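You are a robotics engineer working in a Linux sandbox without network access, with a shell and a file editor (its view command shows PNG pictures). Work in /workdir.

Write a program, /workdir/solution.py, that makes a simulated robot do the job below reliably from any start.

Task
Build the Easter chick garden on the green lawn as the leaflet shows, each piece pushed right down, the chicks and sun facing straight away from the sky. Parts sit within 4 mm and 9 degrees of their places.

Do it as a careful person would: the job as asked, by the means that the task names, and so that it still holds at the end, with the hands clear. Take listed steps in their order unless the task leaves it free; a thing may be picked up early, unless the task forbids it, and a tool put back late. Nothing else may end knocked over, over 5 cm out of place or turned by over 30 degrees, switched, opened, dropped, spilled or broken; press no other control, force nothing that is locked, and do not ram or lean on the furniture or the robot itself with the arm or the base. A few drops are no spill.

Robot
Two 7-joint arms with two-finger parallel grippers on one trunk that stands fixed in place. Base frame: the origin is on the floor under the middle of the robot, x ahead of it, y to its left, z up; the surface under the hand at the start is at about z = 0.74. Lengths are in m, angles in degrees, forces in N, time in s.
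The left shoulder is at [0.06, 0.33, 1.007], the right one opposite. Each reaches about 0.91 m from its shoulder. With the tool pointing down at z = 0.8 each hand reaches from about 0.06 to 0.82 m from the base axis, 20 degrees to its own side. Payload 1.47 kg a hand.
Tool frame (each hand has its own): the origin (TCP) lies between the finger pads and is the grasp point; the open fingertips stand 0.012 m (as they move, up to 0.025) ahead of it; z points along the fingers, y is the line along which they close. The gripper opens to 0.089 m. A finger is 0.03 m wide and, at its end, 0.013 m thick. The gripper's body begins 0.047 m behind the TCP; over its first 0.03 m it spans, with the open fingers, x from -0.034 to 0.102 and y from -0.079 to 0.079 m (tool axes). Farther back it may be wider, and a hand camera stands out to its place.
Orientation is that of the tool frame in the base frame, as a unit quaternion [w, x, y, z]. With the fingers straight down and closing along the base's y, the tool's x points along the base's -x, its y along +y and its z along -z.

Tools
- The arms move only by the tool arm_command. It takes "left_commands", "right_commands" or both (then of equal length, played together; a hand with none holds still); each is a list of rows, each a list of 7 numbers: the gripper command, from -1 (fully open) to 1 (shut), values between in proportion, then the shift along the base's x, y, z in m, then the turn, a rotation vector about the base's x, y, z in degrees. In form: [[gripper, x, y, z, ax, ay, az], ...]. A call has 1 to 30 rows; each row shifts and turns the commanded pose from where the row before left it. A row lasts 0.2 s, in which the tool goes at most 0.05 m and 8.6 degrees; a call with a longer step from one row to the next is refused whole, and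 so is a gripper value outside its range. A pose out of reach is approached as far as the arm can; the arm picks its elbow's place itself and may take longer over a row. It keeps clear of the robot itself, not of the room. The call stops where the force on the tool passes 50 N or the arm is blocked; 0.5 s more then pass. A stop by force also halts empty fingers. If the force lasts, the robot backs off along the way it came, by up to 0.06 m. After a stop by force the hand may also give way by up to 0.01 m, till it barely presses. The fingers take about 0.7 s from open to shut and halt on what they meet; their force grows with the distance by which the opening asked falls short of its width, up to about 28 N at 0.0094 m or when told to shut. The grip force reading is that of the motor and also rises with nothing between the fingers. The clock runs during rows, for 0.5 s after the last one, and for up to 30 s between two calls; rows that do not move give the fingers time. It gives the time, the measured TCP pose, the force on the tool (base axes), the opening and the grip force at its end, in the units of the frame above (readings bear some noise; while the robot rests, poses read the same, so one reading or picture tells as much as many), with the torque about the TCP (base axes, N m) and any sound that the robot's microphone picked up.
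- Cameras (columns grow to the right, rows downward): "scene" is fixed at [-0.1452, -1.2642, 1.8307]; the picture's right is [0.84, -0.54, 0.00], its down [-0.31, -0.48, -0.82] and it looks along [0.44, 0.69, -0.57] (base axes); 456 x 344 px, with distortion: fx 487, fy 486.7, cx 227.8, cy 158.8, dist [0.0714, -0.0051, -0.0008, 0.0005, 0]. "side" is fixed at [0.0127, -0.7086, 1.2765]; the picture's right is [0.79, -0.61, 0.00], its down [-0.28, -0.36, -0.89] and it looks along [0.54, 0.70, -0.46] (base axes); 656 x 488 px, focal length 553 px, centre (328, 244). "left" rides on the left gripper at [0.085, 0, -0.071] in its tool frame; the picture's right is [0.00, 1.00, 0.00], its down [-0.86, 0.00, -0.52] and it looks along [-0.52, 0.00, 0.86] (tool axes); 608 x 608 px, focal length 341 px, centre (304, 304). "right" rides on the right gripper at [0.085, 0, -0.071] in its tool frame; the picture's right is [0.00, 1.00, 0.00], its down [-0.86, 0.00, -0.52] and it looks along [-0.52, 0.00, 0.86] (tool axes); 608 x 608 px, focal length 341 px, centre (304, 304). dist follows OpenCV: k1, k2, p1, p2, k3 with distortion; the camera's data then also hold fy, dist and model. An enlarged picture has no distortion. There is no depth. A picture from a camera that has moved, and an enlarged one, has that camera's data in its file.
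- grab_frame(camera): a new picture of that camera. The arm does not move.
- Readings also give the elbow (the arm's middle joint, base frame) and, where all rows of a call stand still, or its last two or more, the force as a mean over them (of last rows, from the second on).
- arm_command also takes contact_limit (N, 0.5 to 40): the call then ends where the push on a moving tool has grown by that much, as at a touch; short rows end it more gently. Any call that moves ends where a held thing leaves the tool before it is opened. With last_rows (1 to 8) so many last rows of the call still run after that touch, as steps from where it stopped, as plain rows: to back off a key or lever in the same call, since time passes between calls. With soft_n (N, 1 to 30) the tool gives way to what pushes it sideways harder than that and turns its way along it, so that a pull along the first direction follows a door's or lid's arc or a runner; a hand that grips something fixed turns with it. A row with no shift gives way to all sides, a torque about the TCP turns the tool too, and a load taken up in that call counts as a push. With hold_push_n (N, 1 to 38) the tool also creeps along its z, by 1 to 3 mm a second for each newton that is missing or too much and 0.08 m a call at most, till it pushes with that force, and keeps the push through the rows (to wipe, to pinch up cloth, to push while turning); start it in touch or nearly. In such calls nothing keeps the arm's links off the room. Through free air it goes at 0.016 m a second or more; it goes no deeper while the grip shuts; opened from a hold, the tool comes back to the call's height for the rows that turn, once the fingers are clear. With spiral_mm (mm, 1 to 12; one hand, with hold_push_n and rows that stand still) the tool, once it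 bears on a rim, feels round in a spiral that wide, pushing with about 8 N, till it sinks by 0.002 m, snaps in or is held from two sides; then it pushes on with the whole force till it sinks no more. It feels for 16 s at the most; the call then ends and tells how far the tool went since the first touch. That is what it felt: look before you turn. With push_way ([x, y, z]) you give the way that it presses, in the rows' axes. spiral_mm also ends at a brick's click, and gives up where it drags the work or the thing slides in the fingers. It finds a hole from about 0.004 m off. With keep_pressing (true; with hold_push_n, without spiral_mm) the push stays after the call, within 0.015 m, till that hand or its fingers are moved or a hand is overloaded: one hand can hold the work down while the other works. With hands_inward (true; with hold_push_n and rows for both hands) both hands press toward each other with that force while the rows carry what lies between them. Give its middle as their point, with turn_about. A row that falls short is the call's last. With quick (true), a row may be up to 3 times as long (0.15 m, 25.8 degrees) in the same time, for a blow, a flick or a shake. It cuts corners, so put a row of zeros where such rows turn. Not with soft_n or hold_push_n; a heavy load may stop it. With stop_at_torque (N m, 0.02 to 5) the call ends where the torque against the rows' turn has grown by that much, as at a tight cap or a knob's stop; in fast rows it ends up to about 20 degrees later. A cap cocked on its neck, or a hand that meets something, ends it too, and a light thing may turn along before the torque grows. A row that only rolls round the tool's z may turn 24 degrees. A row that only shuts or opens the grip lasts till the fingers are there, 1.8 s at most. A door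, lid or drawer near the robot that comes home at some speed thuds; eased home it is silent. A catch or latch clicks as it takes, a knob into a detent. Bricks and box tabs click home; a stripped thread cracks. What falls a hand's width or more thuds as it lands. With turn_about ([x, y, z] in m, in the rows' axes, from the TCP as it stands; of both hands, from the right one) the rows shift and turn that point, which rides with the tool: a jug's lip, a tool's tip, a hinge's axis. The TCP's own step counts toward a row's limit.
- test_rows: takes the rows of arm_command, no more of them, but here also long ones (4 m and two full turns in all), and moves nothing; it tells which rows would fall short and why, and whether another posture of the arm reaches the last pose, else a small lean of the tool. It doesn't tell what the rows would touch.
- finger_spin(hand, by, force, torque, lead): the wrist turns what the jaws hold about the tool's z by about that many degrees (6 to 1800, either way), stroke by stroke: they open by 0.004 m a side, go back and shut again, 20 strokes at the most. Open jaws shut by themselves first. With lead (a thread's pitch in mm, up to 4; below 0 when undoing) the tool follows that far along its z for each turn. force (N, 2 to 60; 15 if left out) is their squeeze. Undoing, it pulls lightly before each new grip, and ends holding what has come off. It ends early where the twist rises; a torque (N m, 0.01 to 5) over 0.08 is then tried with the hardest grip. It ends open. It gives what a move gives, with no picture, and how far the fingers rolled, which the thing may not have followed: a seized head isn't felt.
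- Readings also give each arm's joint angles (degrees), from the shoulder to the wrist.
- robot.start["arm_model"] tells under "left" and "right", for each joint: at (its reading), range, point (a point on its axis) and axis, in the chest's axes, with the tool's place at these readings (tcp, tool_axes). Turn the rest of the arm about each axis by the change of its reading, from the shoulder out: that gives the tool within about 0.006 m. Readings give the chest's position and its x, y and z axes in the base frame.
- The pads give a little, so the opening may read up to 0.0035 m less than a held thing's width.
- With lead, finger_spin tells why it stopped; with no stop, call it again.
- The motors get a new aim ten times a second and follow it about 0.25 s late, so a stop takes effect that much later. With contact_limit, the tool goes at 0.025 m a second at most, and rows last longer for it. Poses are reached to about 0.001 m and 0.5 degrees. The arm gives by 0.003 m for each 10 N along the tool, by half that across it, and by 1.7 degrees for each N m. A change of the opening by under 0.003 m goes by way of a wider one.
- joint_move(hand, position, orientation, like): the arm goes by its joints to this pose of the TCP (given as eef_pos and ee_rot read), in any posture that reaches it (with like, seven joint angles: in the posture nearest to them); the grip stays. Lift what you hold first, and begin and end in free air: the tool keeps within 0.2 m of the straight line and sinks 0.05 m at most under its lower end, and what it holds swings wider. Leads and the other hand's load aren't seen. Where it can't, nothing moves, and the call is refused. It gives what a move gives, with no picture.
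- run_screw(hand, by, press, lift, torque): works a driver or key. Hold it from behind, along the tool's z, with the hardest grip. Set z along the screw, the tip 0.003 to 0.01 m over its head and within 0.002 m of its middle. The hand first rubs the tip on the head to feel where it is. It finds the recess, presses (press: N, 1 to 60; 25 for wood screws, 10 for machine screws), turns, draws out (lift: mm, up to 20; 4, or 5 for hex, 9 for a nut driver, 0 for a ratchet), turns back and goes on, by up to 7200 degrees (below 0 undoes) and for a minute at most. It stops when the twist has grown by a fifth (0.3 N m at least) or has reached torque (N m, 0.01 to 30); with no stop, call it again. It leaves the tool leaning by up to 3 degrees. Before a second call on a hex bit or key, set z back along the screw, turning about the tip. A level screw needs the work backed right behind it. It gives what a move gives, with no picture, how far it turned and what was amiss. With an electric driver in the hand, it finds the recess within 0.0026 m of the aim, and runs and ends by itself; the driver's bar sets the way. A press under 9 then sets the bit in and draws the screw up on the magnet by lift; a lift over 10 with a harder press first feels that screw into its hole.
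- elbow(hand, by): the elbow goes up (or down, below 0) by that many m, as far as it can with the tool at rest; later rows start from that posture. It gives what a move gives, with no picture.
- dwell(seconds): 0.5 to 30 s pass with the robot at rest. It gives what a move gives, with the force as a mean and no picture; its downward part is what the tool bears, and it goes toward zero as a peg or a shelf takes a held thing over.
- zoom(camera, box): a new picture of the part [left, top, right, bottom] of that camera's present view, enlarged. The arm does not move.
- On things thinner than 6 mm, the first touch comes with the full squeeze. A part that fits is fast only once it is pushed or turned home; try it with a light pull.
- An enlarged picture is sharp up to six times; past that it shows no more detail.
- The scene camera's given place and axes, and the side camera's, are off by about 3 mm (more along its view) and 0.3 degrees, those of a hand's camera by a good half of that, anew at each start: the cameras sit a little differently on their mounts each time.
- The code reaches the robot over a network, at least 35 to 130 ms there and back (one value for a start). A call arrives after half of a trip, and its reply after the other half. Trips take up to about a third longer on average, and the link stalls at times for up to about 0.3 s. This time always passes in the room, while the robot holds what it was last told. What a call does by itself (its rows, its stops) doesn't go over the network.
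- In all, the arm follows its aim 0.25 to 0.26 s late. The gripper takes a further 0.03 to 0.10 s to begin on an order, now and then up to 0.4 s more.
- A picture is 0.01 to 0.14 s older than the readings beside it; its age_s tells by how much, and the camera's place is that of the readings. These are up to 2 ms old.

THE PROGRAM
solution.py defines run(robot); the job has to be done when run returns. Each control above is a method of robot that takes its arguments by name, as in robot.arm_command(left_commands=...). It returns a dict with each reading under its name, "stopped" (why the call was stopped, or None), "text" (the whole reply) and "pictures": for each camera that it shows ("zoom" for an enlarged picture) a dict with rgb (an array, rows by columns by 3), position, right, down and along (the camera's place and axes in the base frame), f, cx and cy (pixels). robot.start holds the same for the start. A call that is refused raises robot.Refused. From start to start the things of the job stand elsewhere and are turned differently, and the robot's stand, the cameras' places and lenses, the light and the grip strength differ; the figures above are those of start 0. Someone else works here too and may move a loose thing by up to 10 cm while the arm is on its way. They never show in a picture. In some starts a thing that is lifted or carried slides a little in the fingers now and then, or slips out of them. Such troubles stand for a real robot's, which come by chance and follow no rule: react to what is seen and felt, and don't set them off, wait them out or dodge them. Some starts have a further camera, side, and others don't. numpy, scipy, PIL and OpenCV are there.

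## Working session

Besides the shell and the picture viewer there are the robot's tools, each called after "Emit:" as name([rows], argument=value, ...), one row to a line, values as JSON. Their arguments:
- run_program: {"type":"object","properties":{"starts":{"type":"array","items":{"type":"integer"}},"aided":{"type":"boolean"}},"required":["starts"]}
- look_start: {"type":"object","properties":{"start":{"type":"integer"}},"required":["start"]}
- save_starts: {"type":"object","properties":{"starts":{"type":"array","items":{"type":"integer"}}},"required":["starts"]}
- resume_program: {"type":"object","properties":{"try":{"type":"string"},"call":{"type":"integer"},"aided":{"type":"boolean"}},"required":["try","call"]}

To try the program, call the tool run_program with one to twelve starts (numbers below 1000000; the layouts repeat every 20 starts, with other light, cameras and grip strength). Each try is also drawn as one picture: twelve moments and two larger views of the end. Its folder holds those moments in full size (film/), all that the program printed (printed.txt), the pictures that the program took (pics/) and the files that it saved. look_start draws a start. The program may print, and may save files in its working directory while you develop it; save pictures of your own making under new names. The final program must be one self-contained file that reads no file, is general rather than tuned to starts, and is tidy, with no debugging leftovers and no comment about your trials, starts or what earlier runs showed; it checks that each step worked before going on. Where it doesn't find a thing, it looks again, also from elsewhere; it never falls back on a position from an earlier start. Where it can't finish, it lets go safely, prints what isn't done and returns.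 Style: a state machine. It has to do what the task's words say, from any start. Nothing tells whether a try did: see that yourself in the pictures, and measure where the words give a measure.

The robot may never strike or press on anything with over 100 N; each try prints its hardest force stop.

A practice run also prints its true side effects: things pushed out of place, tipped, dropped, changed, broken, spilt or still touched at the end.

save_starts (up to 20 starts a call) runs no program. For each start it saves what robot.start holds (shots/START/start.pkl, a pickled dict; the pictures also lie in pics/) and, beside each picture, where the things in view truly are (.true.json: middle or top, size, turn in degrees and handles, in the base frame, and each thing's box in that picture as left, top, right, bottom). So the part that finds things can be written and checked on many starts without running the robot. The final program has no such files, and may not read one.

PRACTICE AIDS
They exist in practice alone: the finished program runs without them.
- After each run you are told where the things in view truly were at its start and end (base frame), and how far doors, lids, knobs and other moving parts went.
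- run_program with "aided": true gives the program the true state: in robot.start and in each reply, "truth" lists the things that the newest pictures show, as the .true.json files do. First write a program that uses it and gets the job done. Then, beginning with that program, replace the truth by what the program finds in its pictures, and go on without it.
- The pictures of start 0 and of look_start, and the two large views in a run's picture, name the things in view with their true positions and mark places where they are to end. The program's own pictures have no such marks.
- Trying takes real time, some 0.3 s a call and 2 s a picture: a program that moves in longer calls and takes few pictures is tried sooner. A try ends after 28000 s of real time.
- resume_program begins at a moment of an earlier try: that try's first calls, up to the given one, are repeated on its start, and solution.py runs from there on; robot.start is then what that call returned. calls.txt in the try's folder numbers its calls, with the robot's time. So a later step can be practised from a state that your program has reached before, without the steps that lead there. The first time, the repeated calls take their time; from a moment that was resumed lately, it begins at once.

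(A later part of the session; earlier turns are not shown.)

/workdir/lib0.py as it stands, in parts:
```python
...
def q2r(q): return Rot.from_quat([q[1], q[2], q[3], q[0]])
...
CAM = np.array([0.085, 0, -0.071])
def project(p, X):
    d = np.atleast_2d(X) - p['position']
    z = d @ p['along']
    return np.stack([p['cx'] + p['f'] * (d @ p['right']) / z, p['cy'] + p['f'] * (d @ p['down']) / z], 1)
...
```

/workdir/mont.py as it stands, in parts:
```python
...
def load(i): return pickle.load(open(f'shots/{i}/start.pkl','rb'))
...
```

Emit:
run_program(starts=[4])

```text
start 4: the program ran to its end; ended at 55 s after 75 calls; force stops 0; side effects: none; picture: runs/004_start4/film.png
truly, at the start (base frame, m): sky backdrop middle [0.58, 0.367, 0.822], turned 0.0 degrees; foam sun middle [0.71, 0.215, 0.825], turned -90.0 degrees; picket panel middle [0.655, 0.321, 0.787], turned 0.0 degrees; picket panel middle [0.505, 0.321, 0.787], turned 0.0 degrees; picket panel middle [0.655, 0.276, 0.787], turned 0.0 degrees; picket panel middle [0.505, 0.276, 0.787], turned 0.0 degrees; card wicket middle [0.639, 0.215, 0.787], turned -90.0 degrees; raffia nest middle [0.55, 0.212, 0.772], turned -90.0 degrees; striped egg middle [0.46, 0.212, 0.783], turned -90.0 degrees; foam tulip middle [0.456, -0.405, 0.787], turned -90.0 degrees; foam tulip middle [0.58, -0.405, 0.787], turned -90.0 degrees; foam tulip middle [0.704, -0.405, 0.787], turned -90.0 degrees; foam tulip middle [0.518, -0.405, 0.787], turned -90.0 degrees; foam tulip middle [0.642, -0.405, 0.787], turned -90.0 degrees; chick body middle [0.471, -0.261, 0.783], turned -70.0 degrees; chick head middle [0.466, -0.337, 0.776], turned -120.0 degrees
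truly, at the end (base frame, m): sky backdrop middle [0.58, 0.367, 0.822], turned 0.0 degrees; foam sun middle [0.71, 0.215, 0.825], turned -90.0 degrees; picket panel middle [0.655, 0.321, 0.787], turned 0.0 degrees; picket panel middle [0.505, 0.321, 0.787], turned 0.0 degrees; picket panel middle [0.655, 0.276, 0.787], turned 0.0 degrees; picket panel middle [0.505, 0.276, 0.787], turned 0.0 degrees; card wicket middle [0.639, 0.215, 0.787], turned -90.0 degrees; raffia nest middle [0.55, 0.212, 0.772], turned -90.0 degrees; striped egg middle [0.46, 0.212, 0.783], turned -90.0 degrees; foam tulip middle [0.456, -0.405, 0.787], turned -90.0 degrees; foam tulip middle [0.58, -0.405, 0.787], turned -90.0 degrees; foam tulip middle [0.704, -0.405, 0.787], turned -90.0 degrees; foam tulip middle [0.518, -0.405, 0.787], turned -90.0 degrees; foam tulip middle [0.642, -0.405, 0.787], turned -90.0 degrees; chick body middle [0.471, -0.261, 0.783], turned -70.0 degrees; chick head middle [0.466, -0.337, 0.776], turned -120.0 degrees
move left [0.4  0.35 1.08] err mm [-0.2  0.7  0.1] aerr [ 0.23 -0.11  0.  ] None [30.2, -30.5, -25.2, 123.6, -12.4, 84.5, -170.7] [0.1, -0.3, -0.2] 1.7 []
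move right [ 0.605 -0.02   0.989] err mm [-0.1 -0.1  0.9] aerr [0. 0. 0.] None [38.4, 32.6, -13.3, 69.2, 7.2, 79.0, -154.3] [0.2, 0.1, -0.4] 4.4 []
move right [ 0.58  -0.045  0.989] err mm [-0.5 -0.6 -1.3] aerr [ 0.    0.   -0.08] None [52.0, 26.5, -30.8, 81.9, 13.7, 75.3, -69.7] [0.2, -0.8, -0.7] 10.0 []
move right [ 0.555 -0.02   0.989] err mm [ 0.9 -0.5  0.2] aerr [0.23 0.23 0.23] None [65.4, 27.7, -43.9, 84.4, 19.5, 75.6, 20.2] [-1.1, 0.1, -0.5] 14.8 []
move right [ 0.55 -0.3   1.  ] err mm [-0.9  0.7 -0.8] aerr [-0.32 -0.16 -0.4 ] None [45.6, 3.5, -43.0, 108.6, 2.3, 68.5, -88.6] [0.4, -1.0, -0.6] 19.6 []
move right [ 0.565 -0.33   0.959] err mm [ 0.5 -0.5  1.3] aerr [0.11 0.   0.11] None [-68.9, 26.8, 79.8, 108.1, -28.5, 69.5, -159.4] [-0.2, -0.4, 0.4] 24.5 []
move right [ 0.3591 -0.33    0.881 ] err mm [23.8 -0.1  9.9] aerr [-0.16  3.4   0.28] None [-143.0, 53.6, 131.3, 170.5, -64.5, 38.1, -137.4] [0.0, -0.9, 0.3] 28.6 []
move right [ 0.4  -0.3   1.05] err mm [-0.4  0.6 -0.3] aerr [ 0.34 -0.23 -0.11] None [-118.8, 39.2, 139.2, 127.8, -24.9, 84.5, -150.0] [0.6, -0.4, 0.1] 32.2 []
move left [0.565 0.25  0.999] err mm [-1.4 -0.3  1.7] aerr [0. 0. 0.] None [34.9, 7.3, -27.5, 103.5, 3.6, 70.0, -173.6] [-0.6, -0.3, -0.9] 34.8 []
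move left [0.3591 0.2    0.881 ] err mm [ 1.6  0.  -1.1] aerr [ 0.11  0.09 -0.03] None [23.9, -36.3, 0.4, 173.8, -38.6, 18.6, -121.4] [-0.8, 0.4, -0.2] 39.6 []
move left [0.45 0.1  1.05] err mm [ 0.  -0.3 -0.1] aerr [-0.42 -0.18 -0.28] None [33.3, -4.9, -2.5, 108.7, -0.5, 76.5, -103.8] [1.0, 1.0, -0.1] 43.5 []
move left [0.58   0.0891 0.931 ] err mm [ 0.6  0.9 -0.9] aerr [-0.04  0.08  0.18] None [38.6, 35.9, -5.6, 74.5, -21.3, 87.3, -52.3] [0.1, -0.1, 0.2] 45.7 []
move left [0.6  0.15 1.05] err mm [-1.  -0.6  0.3] aerr [ 0.61 -0.09  0.  ] None [24.5, 18.4, -7.3, 79.9, 1.8, 81.6, -42.7] [-0.1, 0.8, 0.2] 49.8 []
move left [0.715 0.215 1.029] err mm [-0.5 -1.2  0.6] aerr [-0.23  0.11  0.23] None [14.5, 50.8, -14.6, 31.8, 11.6, 98.0, 6.6] [0.2, -0.6, 0.7] 52.8 []
```

```bash
cd /workdir; ls runs/004_start4; cat > sv.py <<'EOF'
import pickle, cv2, numpy as np, sys
def tile(ims, cols, size=None):
    if size: ims=[cv2.resize(i,(size,size),interpolation=cv2.INTER_AREA) for i in ims]
    ims=list(ims)
    while len(ims)%cols: ims.append(np.zeros_like(ims[0]))
    return np.vstack([np.hstack(ims[i:i+cols]) for i in range(0,len(ims),cols)])
if __name__=='__main__':
    log=pickle.load(open(sys.argv[1],'rb'))
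    for tag,h,r,p,zs in log:
        ims=[np.ascontiguousarray(q['rgb'][::-1,::-1,::-1]) for q in [p]+zs]
        cv2.imwrite(f'v/{tag}.png',tile(ims,3 if len(ims)<=6 else 4))
        print(tag,len(ims))
EOF
python3 sv.py runs/004_start4/survey.pkl
```

```text
calls.txt
film
film.png
pics
printed.txt
solution.py
survey.pkl
lawn0 5
lawn-90 5
lawn-180 5
rtray 8
rtray_low 4
ltray 6
ltray_low 6
ltray_side 7
ltray_back 6
```

View /workdir/v/lawn0.png

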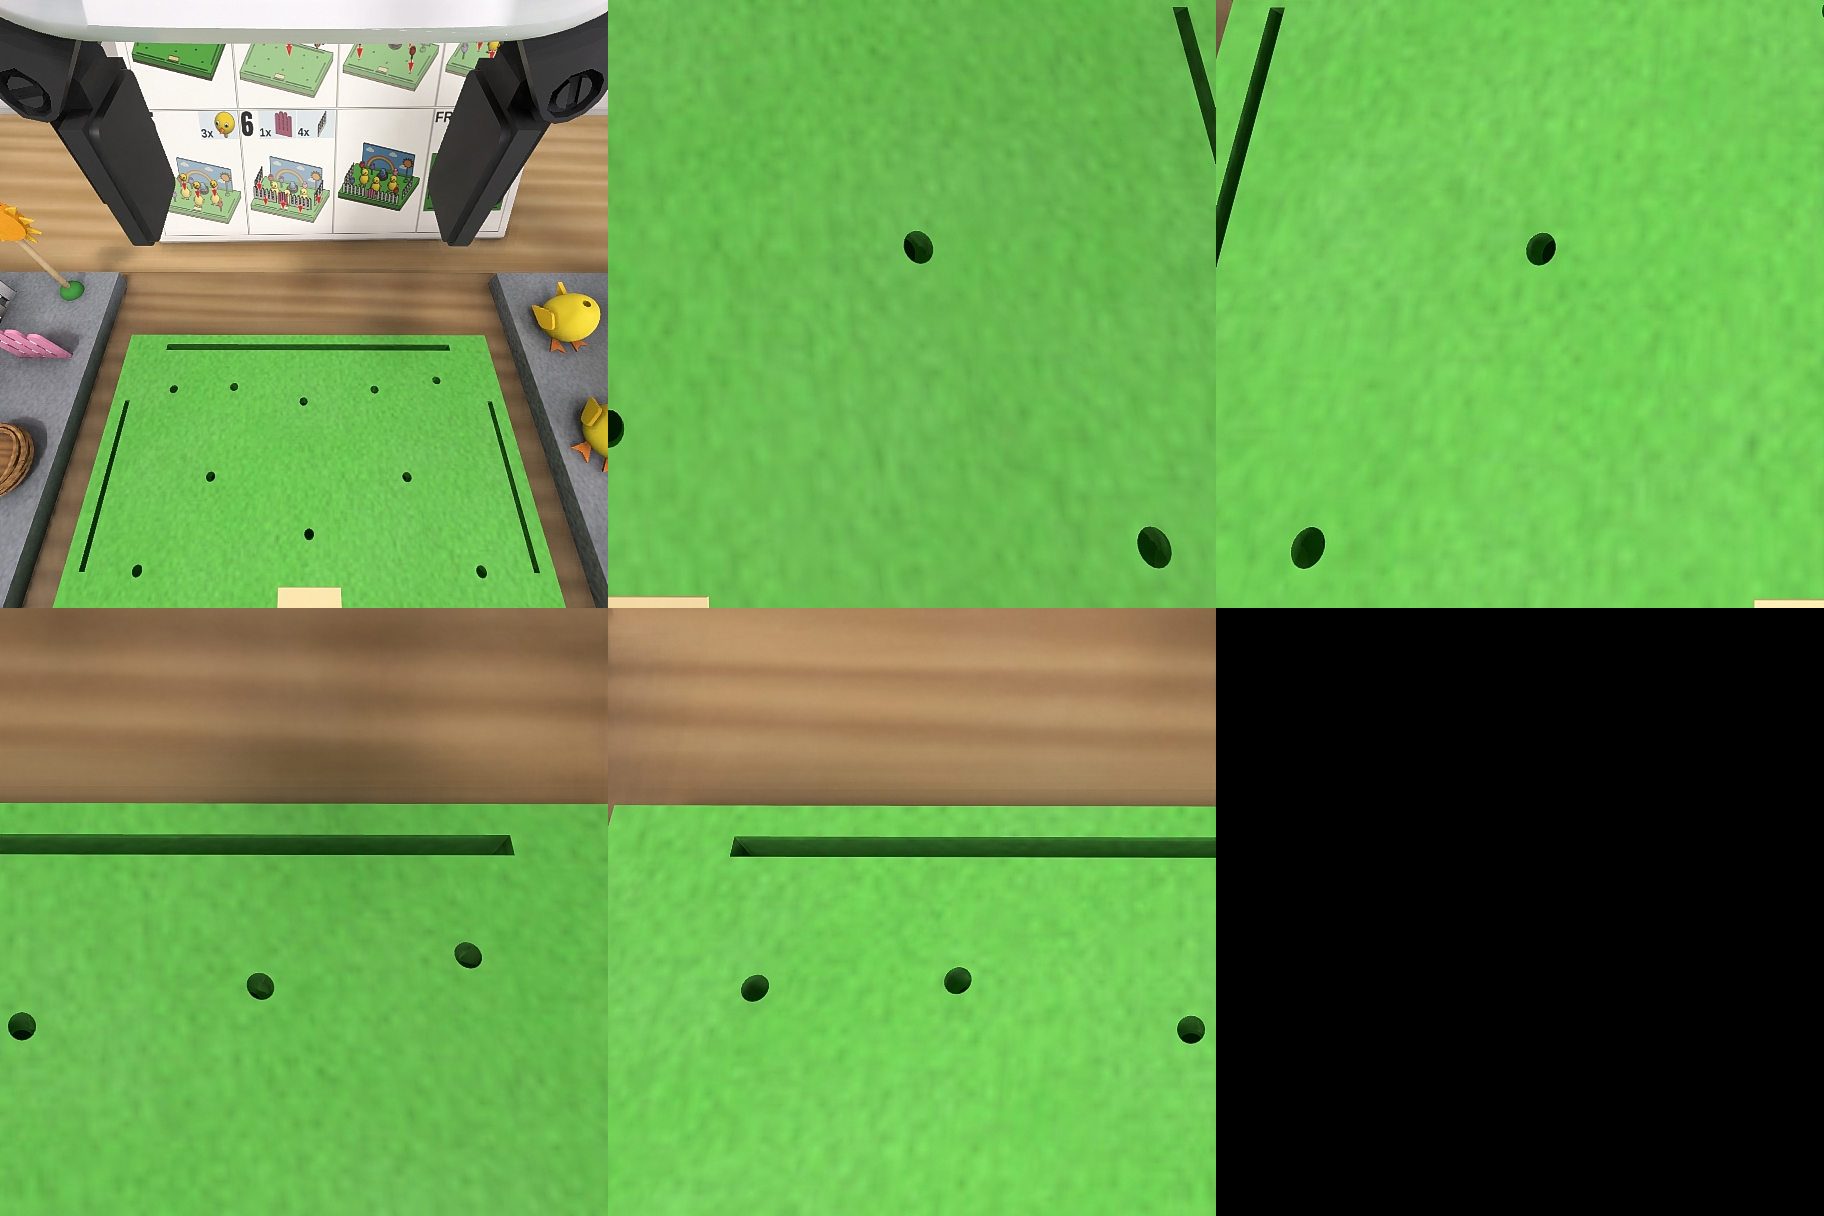

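View /workdir/v/rtray.png

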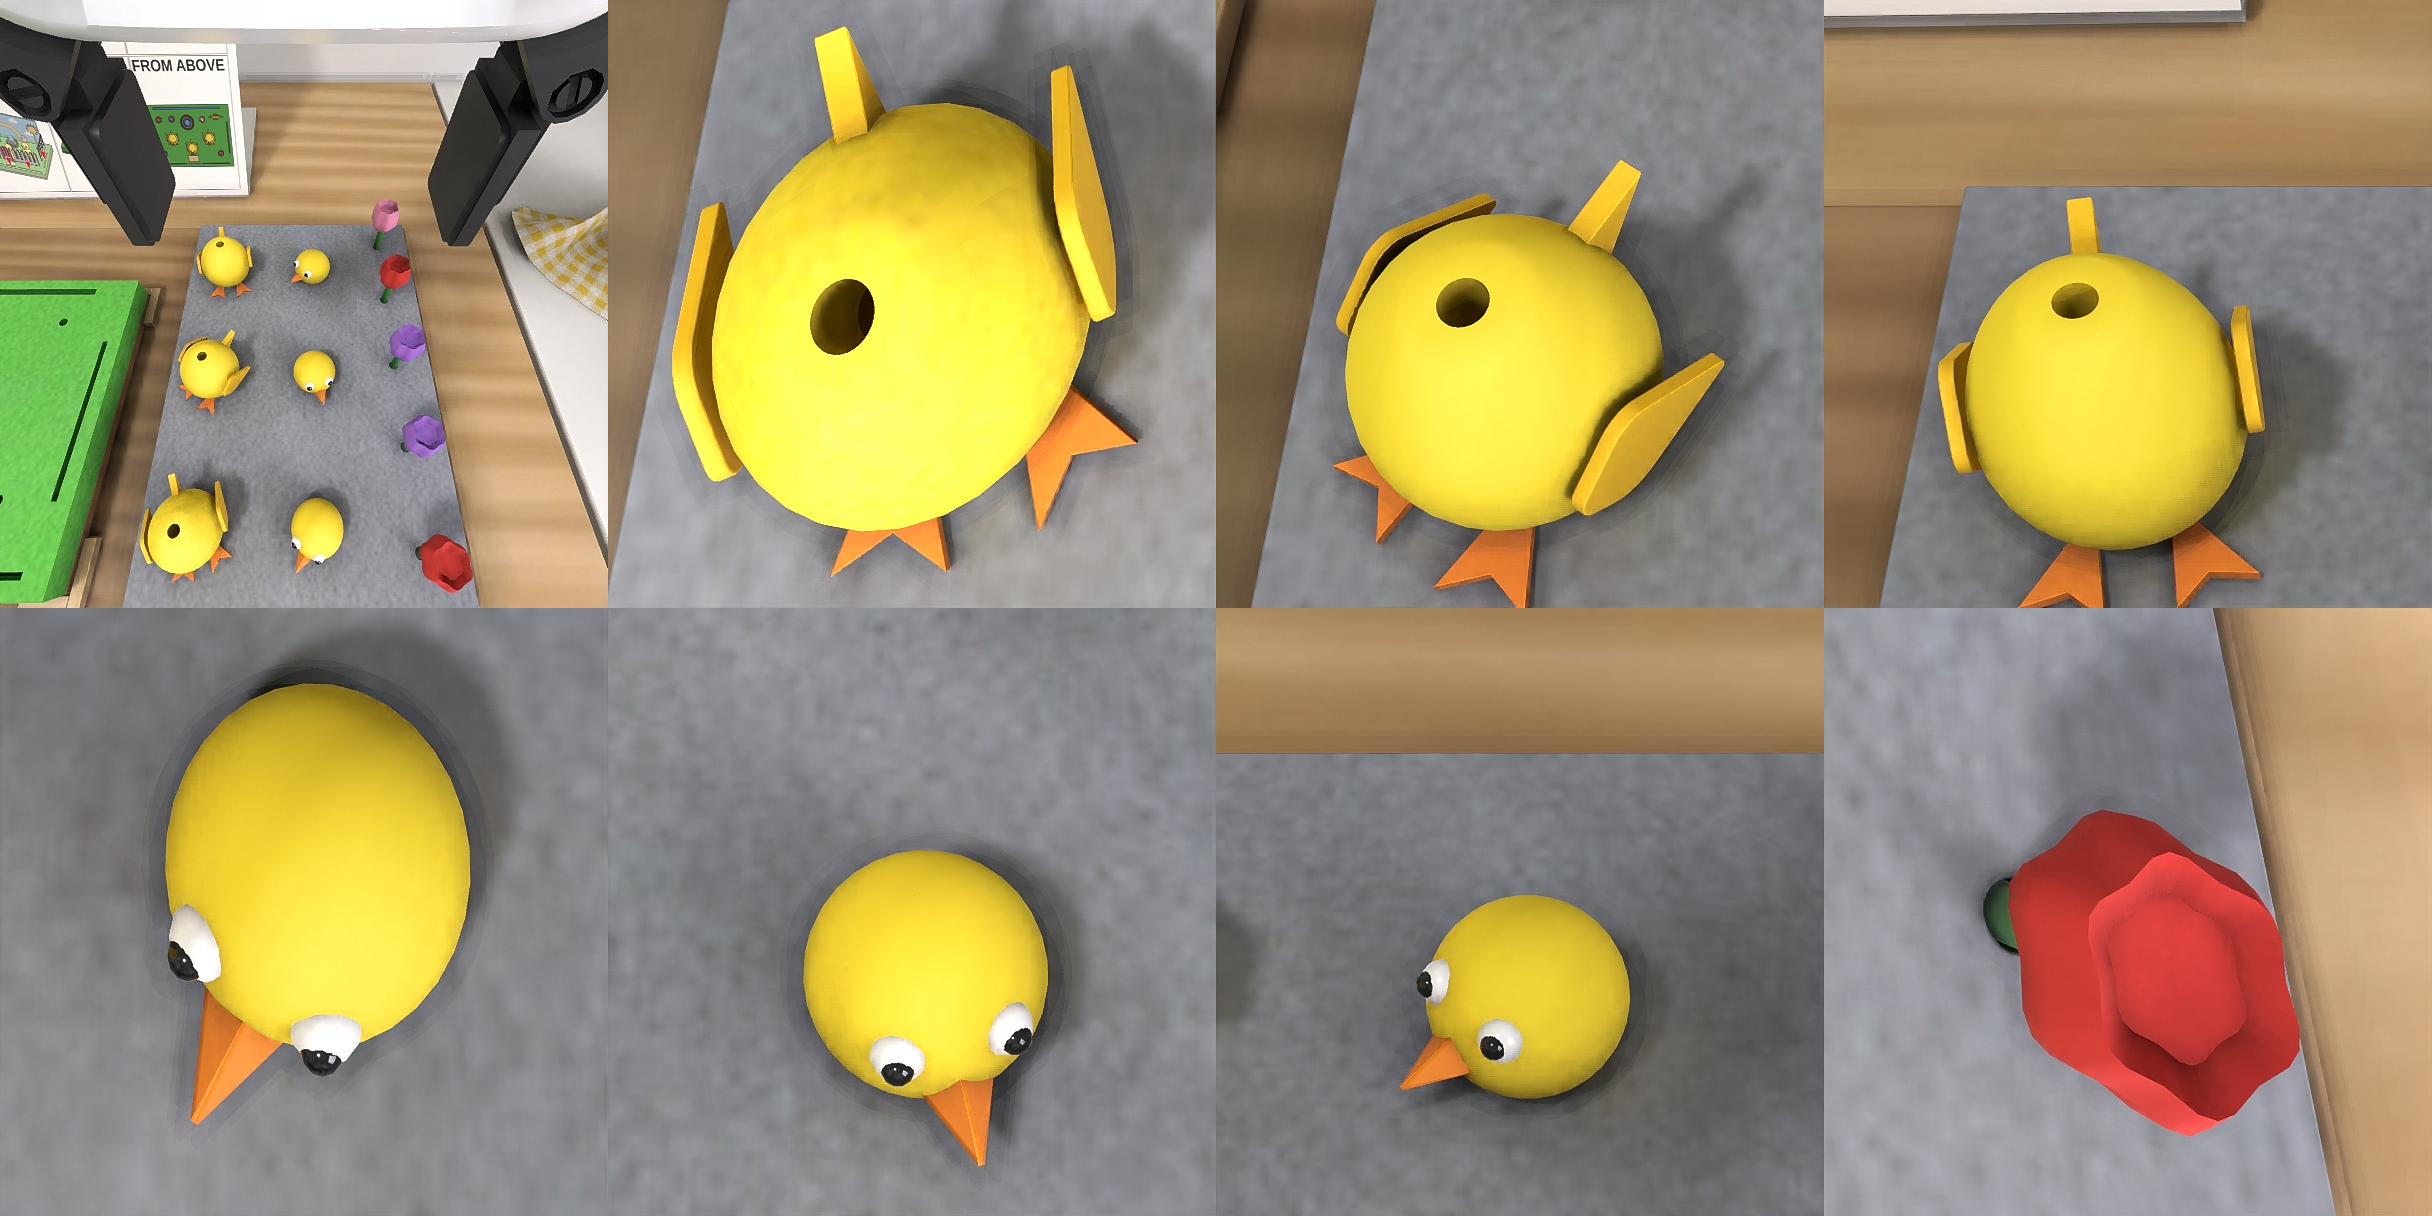

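View /workdir/v/ltray_side.png

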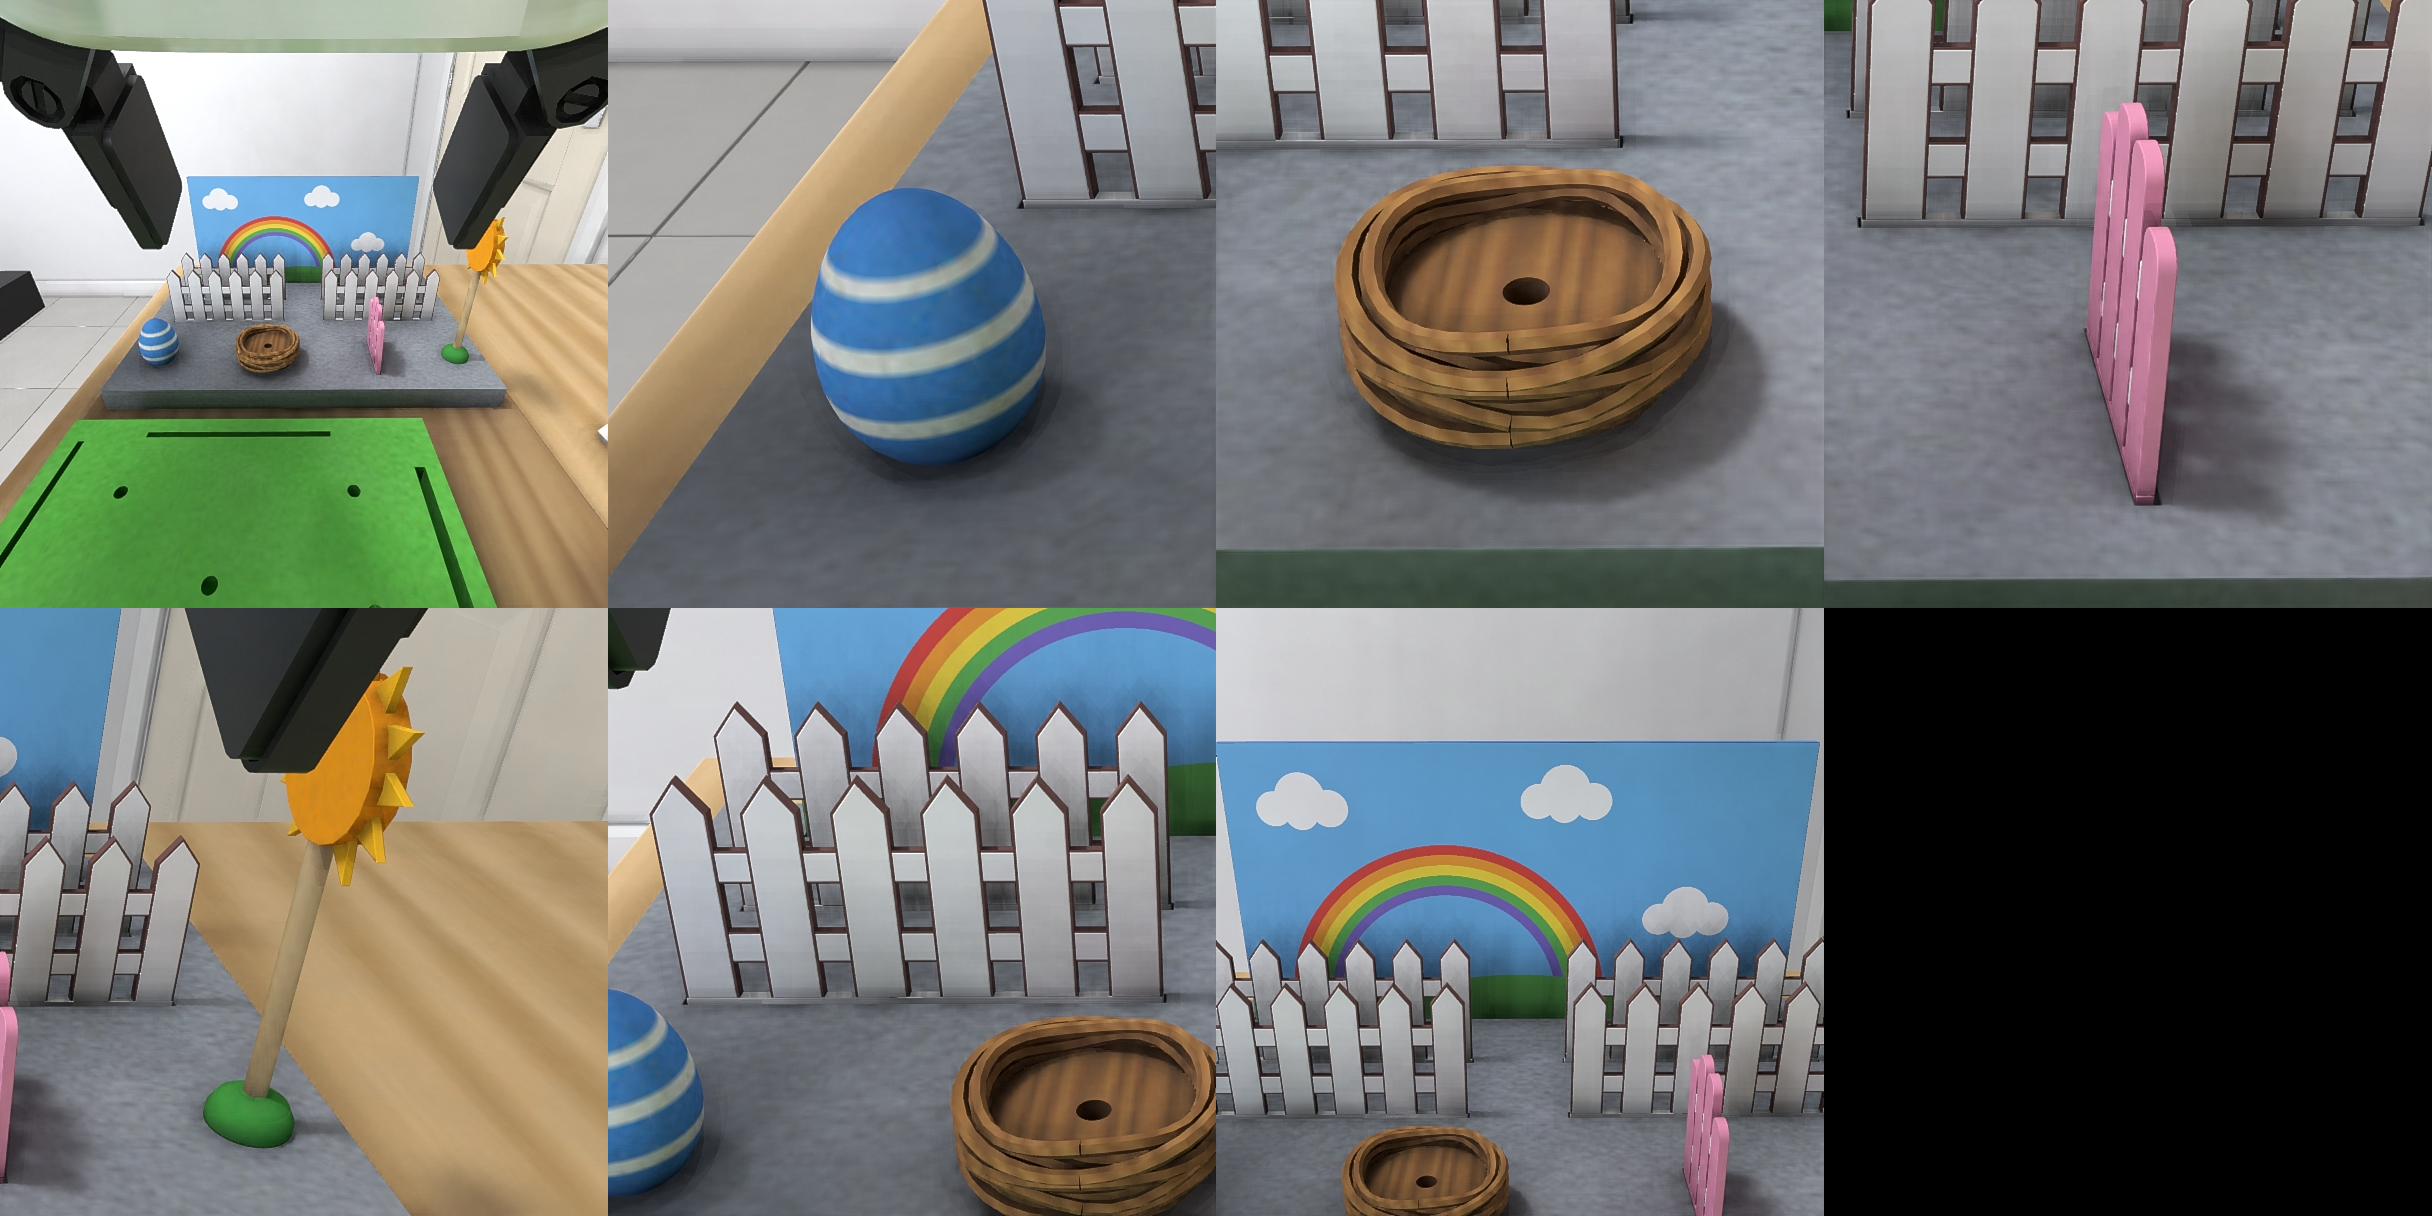

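```bash
cd /workdir; python3 -c "
import cv2,numpy as np
a=[cv2.imread(f'v/{t}.png') for t in ('ltray_back','ltray_low')]
cv2.imwrite('v/a.png',cv2.resize(np.hstack(a),None,fx=0.55,fy=0.55,interpolation=cv2.INTER_AREA))
a=cv2.imread('v/rtray_low.png')
cv2.imwrite('v/b.png',cv2.resize(a,None,fx=0.7,fy=0.7,interpolation=cv2.INTER_AREA))
"
```

```text
(no output)
```

View /workdir/v/a.png

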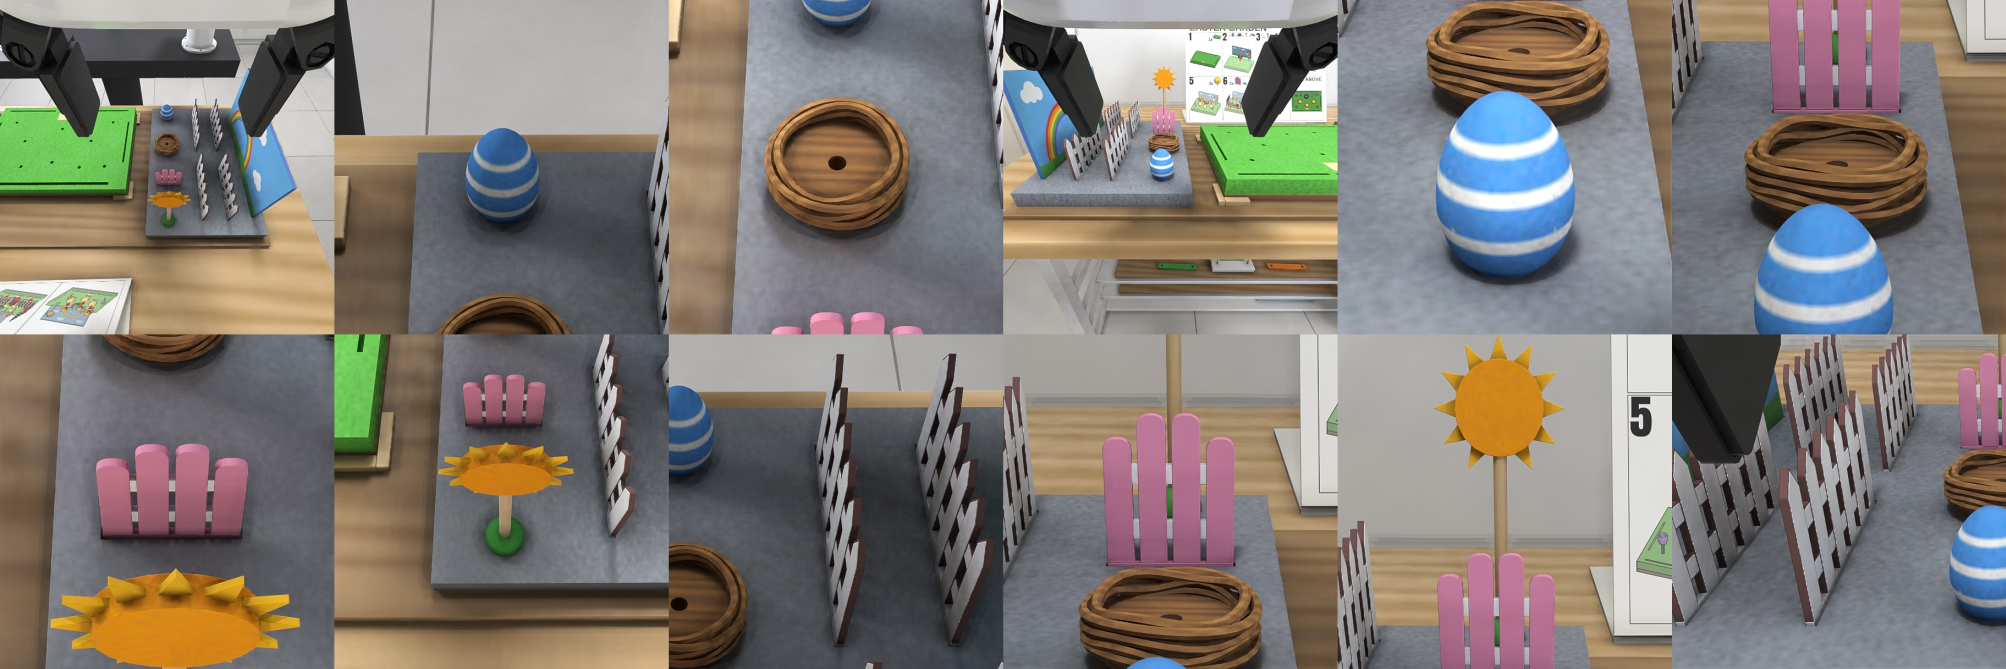

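View /workdir/v/b.png

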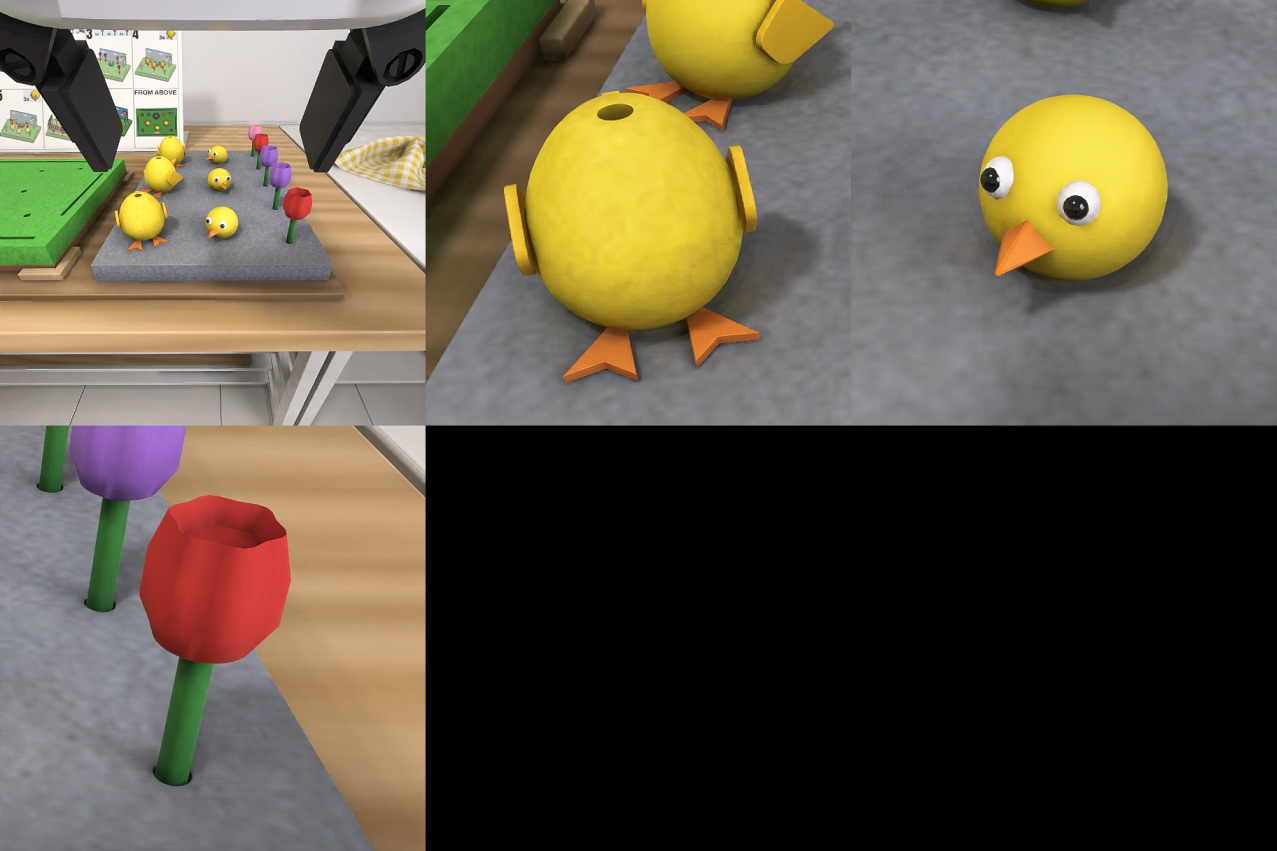

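```bash
cd /workdir; cat > an1.py <<'EOF'
import pickle, numpy as np, cv2
from lib0 import *
from scipy.optimize import least_squares
np.set_printoptions(precision=4,suppress=True,linewidth=200)
for i in range(0,20,3):
    d=pickle.load(open(f'shots/{i}/start.pkl','rb'))
    for h in ('left','right'):
        p=d['pictures'][h]; R=q2r(d[h+'_ee_rot'])
        print(i,h,R.inv().apply(p['position']-d[h+'_eef_pos']),R.inv().apply(p['right']),R.inv().apply(p['along']))
log=pickle.load(open('runs/004_start4/survey.pkl','rb'))
for tag,h,r,p,zs in log:
    R=q2r(r[h+'_ee_rot'])
    print(tag,h,r[h+'_eef_pos'],R.inv().apply(p['position']-r[h+'_eef_pos']),R.inv().apply(p['right']),R.inv().apply(p['along']))
print({k:v for k,v in log[0][4][0].items() if k!='rgb'})
print({k:v for k,v in log[0][3].items() if k!='rgb'})
print(log[0][2]['text'])
EOF
python3 an1.py
```

```text
0 left [ 0.0845 -0.0001 -0.07  ] [ 0.0009  1.     -0.0015] [-0.5165  0.0018  0.8563]
0 right [ 0.0853 -0.0001 -0.0711] [ 0.001   1.     -0.0015] [-0.5169  0.0017  0.8561]
3 left [ 0.0856  0.0006 -0.0696] [0.0002 1.     0.0008] [-0.5182 -0.0005  0.8552]
3 right [ 0.085  -0.0002 -0.071 ] [0.0004 1.     0.001 ] [-0.518  -0.0006  0.8554]
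6 left [ 0.0842  0.0001 -0.0695] [0.0017 1.     0.0002] [-0.516   0.0007  0.8566]
6 right [ 0.0853 -0.0002 -0.0711] [0.0007 1.     0.0006] [-0.5158 -0.0001  0.8567]
9 left [ 0.0846  0.0002 -0.07  ] [-0.0021  1.     -0.0013] [-0.5161  0.0001  0.8565]
9 right [ 0.0852 -0.0004 -0.071 ] [-0.0012  1.     -0.0011] [-0.517   0.0003  0.856 ]
12 left [ 0.0845 -0.0003 -0.0697] [0.0002 1.     0.0013] [-0.5164 -0.001   0.8564]
12 right [ 0.0853 -0.0001 -0.0711] [-0.0005  1.      0.0013] [-0.5157 -0.0014  0.8568]
15 left [ 0.0858  0.     -0.0702] [-0.0004  1.     -0.0012] [-0.516   0.0008  0.8566]
15 right [ 0.0848  0.0004 -0.0712] [-0.0012  1.     -0.0004] [-0.5151 -0.0003  0.8572]
18 left [ 0.0855  0.0004 -0.0697] [0.0003 1.     0.0015] [-0.5164 -0.0011  0.8563]
18 right [ 0.0848  0.     -0.071 ] [0.0001 1.     0.0016] [-0.5163 -0.0013  0.8564]
lawn0 right [0.6049, -0.0201, 0.99] [ 0.0852 -0.0005 -0.0711] [ 0.0024  1.     -0.0006] [-0.5166  0.0018  0.8562]
lawn-90 right [0.5795, -0.0456, 0.9878] [ 0.0848  0.     -0.0715] [0.0019 1.     0.0014] [-0.5166 -0.0002  0.8563]
lawn-180 right [0.5557, -0.02, 0.9892] [ 0.0848  0.0003 -0.0709] [0.0015 1.     0.0006] [-0.5172  0.0003  0.8559]
rtray right [0.5655, -0.3309, 0.9602] [ 0.0853  0.     -0.0715] [ 0.0016  1.     -0.001 ] [-0.5161  0.0017  0.8566]
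rtray_low right [0.3834, -0.3302, 0.891] [ 0.085  -0.0001 -0.0712] [ 0.0014  1.     -0.0009] [-0.5177  0.0014  0.8556]
ltray left [0.5637, 0.2502, 1.0007] [ 0.0847  0.0006 -0.0696] [ 0.0024  1.     -0.0011] [-0.5165  0.0022  0.8563]
ltray_low left [0.3608, 0.2001, 0.8787] [ 0.0851  0.0002 -0.0697] [ 0.002   1.     -0.0023] [-0.5171  0.0031  0.8559]
ltray_side left [0.5804, 0.09, 0.9304] [ 0.0852 -0.0005 -0.0699] [ 0.0002  1.     -0.0014] [-0.5189  0.0012  0.8548]
ltray_back left [0.7146, 0.2144, 1.0292] [ 0.0856 -0.0004 -0.07  ] [0.0018 1.     0.0019] [-0.5174 -0.0007  0.8557]
{'position': array([ 0.5197, -0.0206,  1.0611]), 'right': array([-0.0024,  1.    ,  0.0006]), 'down': array([0.8562, 0.0018, 0.5166]), 'along': array([ 0.5166,  0.0018, -0.8562]), 'f': 1080.1, 'cx': 623.8, 'cy': 908.8, 'age_s': 0.045}
{'position': array([ 0.5197, -0.0206,  1.0611]), 'right': array([-0.0024,  1.    ,  0.0006]), 'down': array([0.8562, 0.0017, 0.5166]), 'along': array([ 0.5166,  0.0018, -0.8562]), 'f': 341.1, 'cx': 304.0, 'cy': 304.0, 'age_s': 0.052}
clock: 5.5
left_eef_pos: [0.4003, 0.3505, 1.0802]
left_ee_rot: [0.0, 0.0, 1.0, 0.0]
left_ft_force: [0.3, 0.4, -1.1]
left_mean force: [0.13, -0.04, -0.2]
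left_torque: [0.02, 0.0, 0.0]
left_finger_gap: 0.089
left_grip_force: 0.0
left_joint angles: [30.3, -30.3, -25.2, 123.4, -12.5, 84.6, -170.6]
left_elbow: [-0.0219, 0.4023, 1.2821]
right_eef_pos: [0.6049, -0.0201, 0.99]
right_ee_rot: [0.0, 0.0, 1.0, 0.0]
right_ft_force: [-1.0, 0.3, -0.2]
right_mean force: [0.2, 0.18, -0.23]
right_torque: [-0.03, -0.01, -0.02]
right_finger_gap: 0.0888
right_grip_force: 0.1
right_joint angles: [38.4, 32.6, -13.3, 69.2, 7.2, 79.0, -154.3]
right_elbow: [0.2245, -0.2147, 1.2257]
chest position: [0.0002, -0.0, 1.0071]
chest axes: [[1.0, 0.0, 0.0], [0.0, 1.0, 0.0], [0.0, 0.0, 1.0]]
```

```bash
cd /workdir; cat > an2.py <<'EOF'
import pickle, numpy as np, cv2
from lib0 import *
from scipy.optimize import least_squares
np.set_printoptions(precision=4,suppress=True,linewidth=200)
log=pickle.load(open('runs/004_start4/survey.pkl','rb'))
def ray(p,u):
    u=np.atleast_2d(u)
    return p['along']+np.outer((u[:,0]-p['cx'])/p['f'],p['right'])+np.outer((u[:,1]-p['cy'])/p['f'],p['down'])
def onz(p,u,z):
    d=ray(p,u); return p['position']+d*((z-p['position'][2])/d[:,2:3])
def holes(p):
    im=p['rgb'].astype(np.float32); g=im[...,1]
    green=((g>1.25*im[...,0])&(g>1.25*im[...,2])&(g>100)).astype(np.uint8)
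    n,lab,st,c=cv2.connectedComponentsWithStats(1-green)
    out=[]
    for k in range(1,n):
        x,y,w,h,a=st[k]
        if a<20 or x<4 or y<4 or x+w>604 or y+h>604: continue
        if max(w,h)>1.8*min(w,h) or a<0.6*w*h or max(w,h)*0.3/p['f']>0.015: continue
        sub=g[y-3:y+h+3,x-3:x+w+3]
        bg=np.median(np.r_[sub[0],sub[-1],sub[:,0],sub[:,-1]])
        wgt=np.clip((0.8*bg-sub)/(0.3*bg),0,1)
        if wgt.sum()<10: continue
        yy,xx=np.mgrid[y-3:y+h+3,x-3:x+w+3]
        out.append(((wgt*xx).sum()/wgt.sum()+.5,(wgt*yy).sum()/wgt.sum()+.5,wgt.sum()))
    return np.array(out).reshape(-1,3)
obs=[];P=[]
for vi,(tag,h,r,p,zs) in enumerate(log[:3]):
    for qi,q in enumerate([p]+zs):
        for u in holes(q):
            X=onz(q,u[:2],0.772)[0]
            if not(0.45<X[0]<0.7 and abs(X[1]+0.02)<0.15): continue
            k=[i for i,Y in enumerate(P) if np.linalg.norm(X-Y)<0.01]
            if not k: P.append(X); k=[len(P)-1]
            obs.append((vi,qi,k[0],q,u))
P=np.array(P);print(len(P))
def cam(vi,q,x,mode):
    r=log[vi][2]
    M=np.stack([q['right'],q['down'],q['along']],1)
    pos=q['position']
    if mode==1:
        R=q2r(r['right_ee_rot']); s,c=0.5166,np.sqrt(1-0.5166**2)
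        M=R.as_matrix()@np.array([[0,1,0],[-c,0,-s],[-s,0,c]]).T; pos=r['right_eef_pos']+R.apply(CAM)
    M2=M@Rot.from_rotvec(x[3:6]).as_matrix()
    return dict(position=pos+M@x[:3],right=M2[:,0],down=M2[:,1],along=M2[:,2],f=q['f']*(1+x[6]),cx=q['cx'],cy=q['cy'])
for mode in (0,1):
  for free in (0,1,2):
    def res(x):
        out=[]
        for vi,qi,k,q,u in obs:
            if qi==0: continue
            X=np.r_[x[8+2*k:10+2*k],x[7]]
            c=cam(vi,q,x,mode)
            out+=list((onz(c,u[:2],x[7])[0]-X)[:2]*1000)
        w=[[1e6]*7,[50,50,50,50,50,50,1e6],[50]*7][free]
        return np.r_[out,x[:7]*w]
    x0=np.r_[np.zeros(7),0.772,P[:,:2].ravel()]
    s=least_squares(res,x0)
    print(mode,free,'rms mm',np.sqrt(np.mean(s.fun[:-7]**2)),s.x[:3]*1000,np.degrees(s.x[3:6]),s.x[6],'z',s.x[7], s.x[8:].reshape(-1,2).mean(0))
    if mode==0 and free==1: best=s.x
print(best[8:].reshape(-1,2))
d=[ (onz(cam(vi,q,best,0),u[:2],best[7])[0][:2]-best[8+2*k:10+2*k])*1000 for vi,qi,k,q,u in obs if qi==0]
for vi in range(3): print('full', np.mean([x for x,o in zip(d,[o for o in obs if o[1]==0]) if o[0]==vi],0))
# ortho picture
def ortho(c,rgb,x0,x1,y0,y1,z,res):
    xs=np.arange(x1,x0,-res); ys=np.arange(y1,y0,-res)
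    X,Y=np.meshgrid(xs,ys,indexing='ij')
    u=project(c,np.stack([X.ravel(),Y.ravel(),np.full(X.size,z)],1)).reshape(*X.shape,2).astype(np.float32)-0.5
    return cv2.remap(rgb,u[...,0],u[...,1],cv2.INTER_LINEAR)
acc=None
for vi in (1,0,2):
  for q in [log[vi][3]]:
    o=ortho(cam(vi,q,best,0),q['rgb'],0.44,0.72,-0.22,0.18,best[7],0.00025)
    acc=o if acc is None else np.where((o.sum(2)>0)[...,None],o,acc)
for vi in (0,2):
  for q in log[vi][4]:
    o=ortho(cam(vi,q,best,0),q['rgb'],0.44,0.72,-0.22,0.18,best[7],0.00025)
    m=cv2.erode((o.sum(2)>0).astype(np.uint8),np.ones((5,5)))>0
    acc=np.where(m[...,None],o,acc)
cv2.imwrite('v/a.png',acc[...,::-1])
g=acc[...,1].astype(float)
n,lab,st,c=cv2.connectedComponentsWithStats(((g<120)&(acc[...,0]<70)).astype(np.uint8))
for k in range(1,n):
    x,y,w,h,a=st[k]
    if a>200: print('x %.4f..%.4f y %.4f..%.4f'%(0.72-(y+h-.5)*.00025,0.72-(y-.5)*.00025,0.18-(x+w-.5)*.00025,0.18-(x-.5)*.00025),'c %.4f %.4f'%(0.72-c[k][1]*.00025,0.18-c[k][0]*.00025),'size',h/4,w/4)
pickle.dump(best,open('best4.pkl','wb'))
EOF
python3 an2.py
```

```text
10
0 0 rms mm 0.6595332968070812 [-0.  0.  0.] [-0. -0. -0.] 7.328988575375659e-11 z 0.7846476112928812 [ 0.5584 -0.0234]
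0 1 rms mm 0.02489113548024542 [-1.0205  0.1352  0.0139] [ 0.0662 -0.0041 -0.0014] -1.0098188066366073e-12 z 0.7835799699472664 [ 0.5579 -0.0234]
0 2 rms mm 0.02475741046065976 [-1.0219  0.12    0.0041] [ 0.0683 -0.004  -0.0013] -0.00016628268287631693 z 0.7833813600376592 [ 0.5579 -0.0234]
1 0 rms mm 0.6550276329952521 [-0.  0.  0.] [-0. -0. -0.] 8.104009501653422e-11 z 0.7841964818631375 [ 0.5586 -0.0232]
1 1 rms mm 0.055450820899899195 [-0.8307  0.0511  0.101 ] [ 0.0417 -0.0297 -0.0302] 5.6334359806985e-12 z 0.7834717644963491 [ 0.5582 -0.0232]
1 2 rms mm 0.054551252440751374 [-0.823   0.105   0.1414] [ 0.03   -0.0304 -0.0302] 0.0009229628174700893 z 0.7844101973576986 [ 0.5583 -0.0231]
[[ 0.4855 -0.136 ]
 [ 0.4854  0.0862]
 [ 0.5053 -0.0249]
 [ 0.5401 -0.0963]
 [ 0.54    0.0465]
 [ 0.5946 -0.0209]
 [ 0.6045 -0.0794]
 [ 0.6045  0.0862]
 [ 0.6065  0.0366]
 [ 0.6125 -0.132 ]]
full [-0.0323 -0.006 ]
full [-0.0437 -0.0127]
full [-0.0004 -0.02  ]
x 0.4444..0.7159 y -0.2199..-0.1874 c 0.5767 -0.2072 size 271.5 32.5
x 0.4621..0.6954 y 0.1454..0.1801 c 0.5697 0.1580 size 233.25 34.75
x 0.6541..0.6646 y -0.0151..0.1144 c 0.6574 0.0490 size 10.5 129.5
x 0.6541..0.6639 y -0.1511..-0.0221 c 0.6565 -0.0889 size 9.75 129.0
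x 0.6394..0.6451 y -0.1494..0.0996 c 0.6422 -0.0253 size 5.75 249.0
x 0.6091..0.6159 y -0.1354..-0.1286 c 0.6125 -0.1320 size 6.75 6.75
x 0.6031..0.6099 y 0.0334..0.0399 c 0.6064 0.0366 size 6.75 6.5
x 0.6011..0.6079 y 0.0829..0.0896 c 0.6044 0.0862 size 6.75 6.75
x 0.6011..0.6079 y -0.0826..-0.0761 c 0.6045 -0.0794 size 6.75 6.5
x 0.5911..0.5979 y -0.0244..-0.0176 c 0.5946 -0.0209 size 6.75 6.75
x 0.4846..0.5951 y 0.1199..0.1239 c 0.5398 0.1220 size 110.5 4.0
x 0.4849..0.5951 y -0.1736..-0.1696 c 0.5403 -0.1717 size 110.25 4.0
x 0.5416..0.5729 y 0.1741..0.1801 c 0.5577 0.1780 size 31.25 6.0
x 0.5366..0.5434 y 0.0431..0.0499 c 0.5400 0.0465 size 6.75 6.75
x 0.5366..0.5434 y -0.0996..-0.0929 c 0.5401 -0.0963 size 6.75 6.75
x 0.5019..0.5086 y -0.0281..-0.0216 c 0.5053 -0.0249 size 6.75 6.5
x 0.4819..0.4889 y 0.0829..0.0896 c 0.4854 0.0862 size 7.0 6.75
x 0.4821..0.4889 y -0.1394..-0.1326 c 0.4855 -0.1360 size 6.75 6.75
x 0.4456..0.4496 y 0.0071..0.1176 c 0.4477 0.0622 size 4.0 110.5
x 0.4456..0.4496 y -0.0484..-0.0016 c 0.4477 -0.0248 size 4.0 46.75
x 0.4459..0.4496 y -0.1674..-0.0571 c 0.4477 -0.1122 size 3.75 110.25
```

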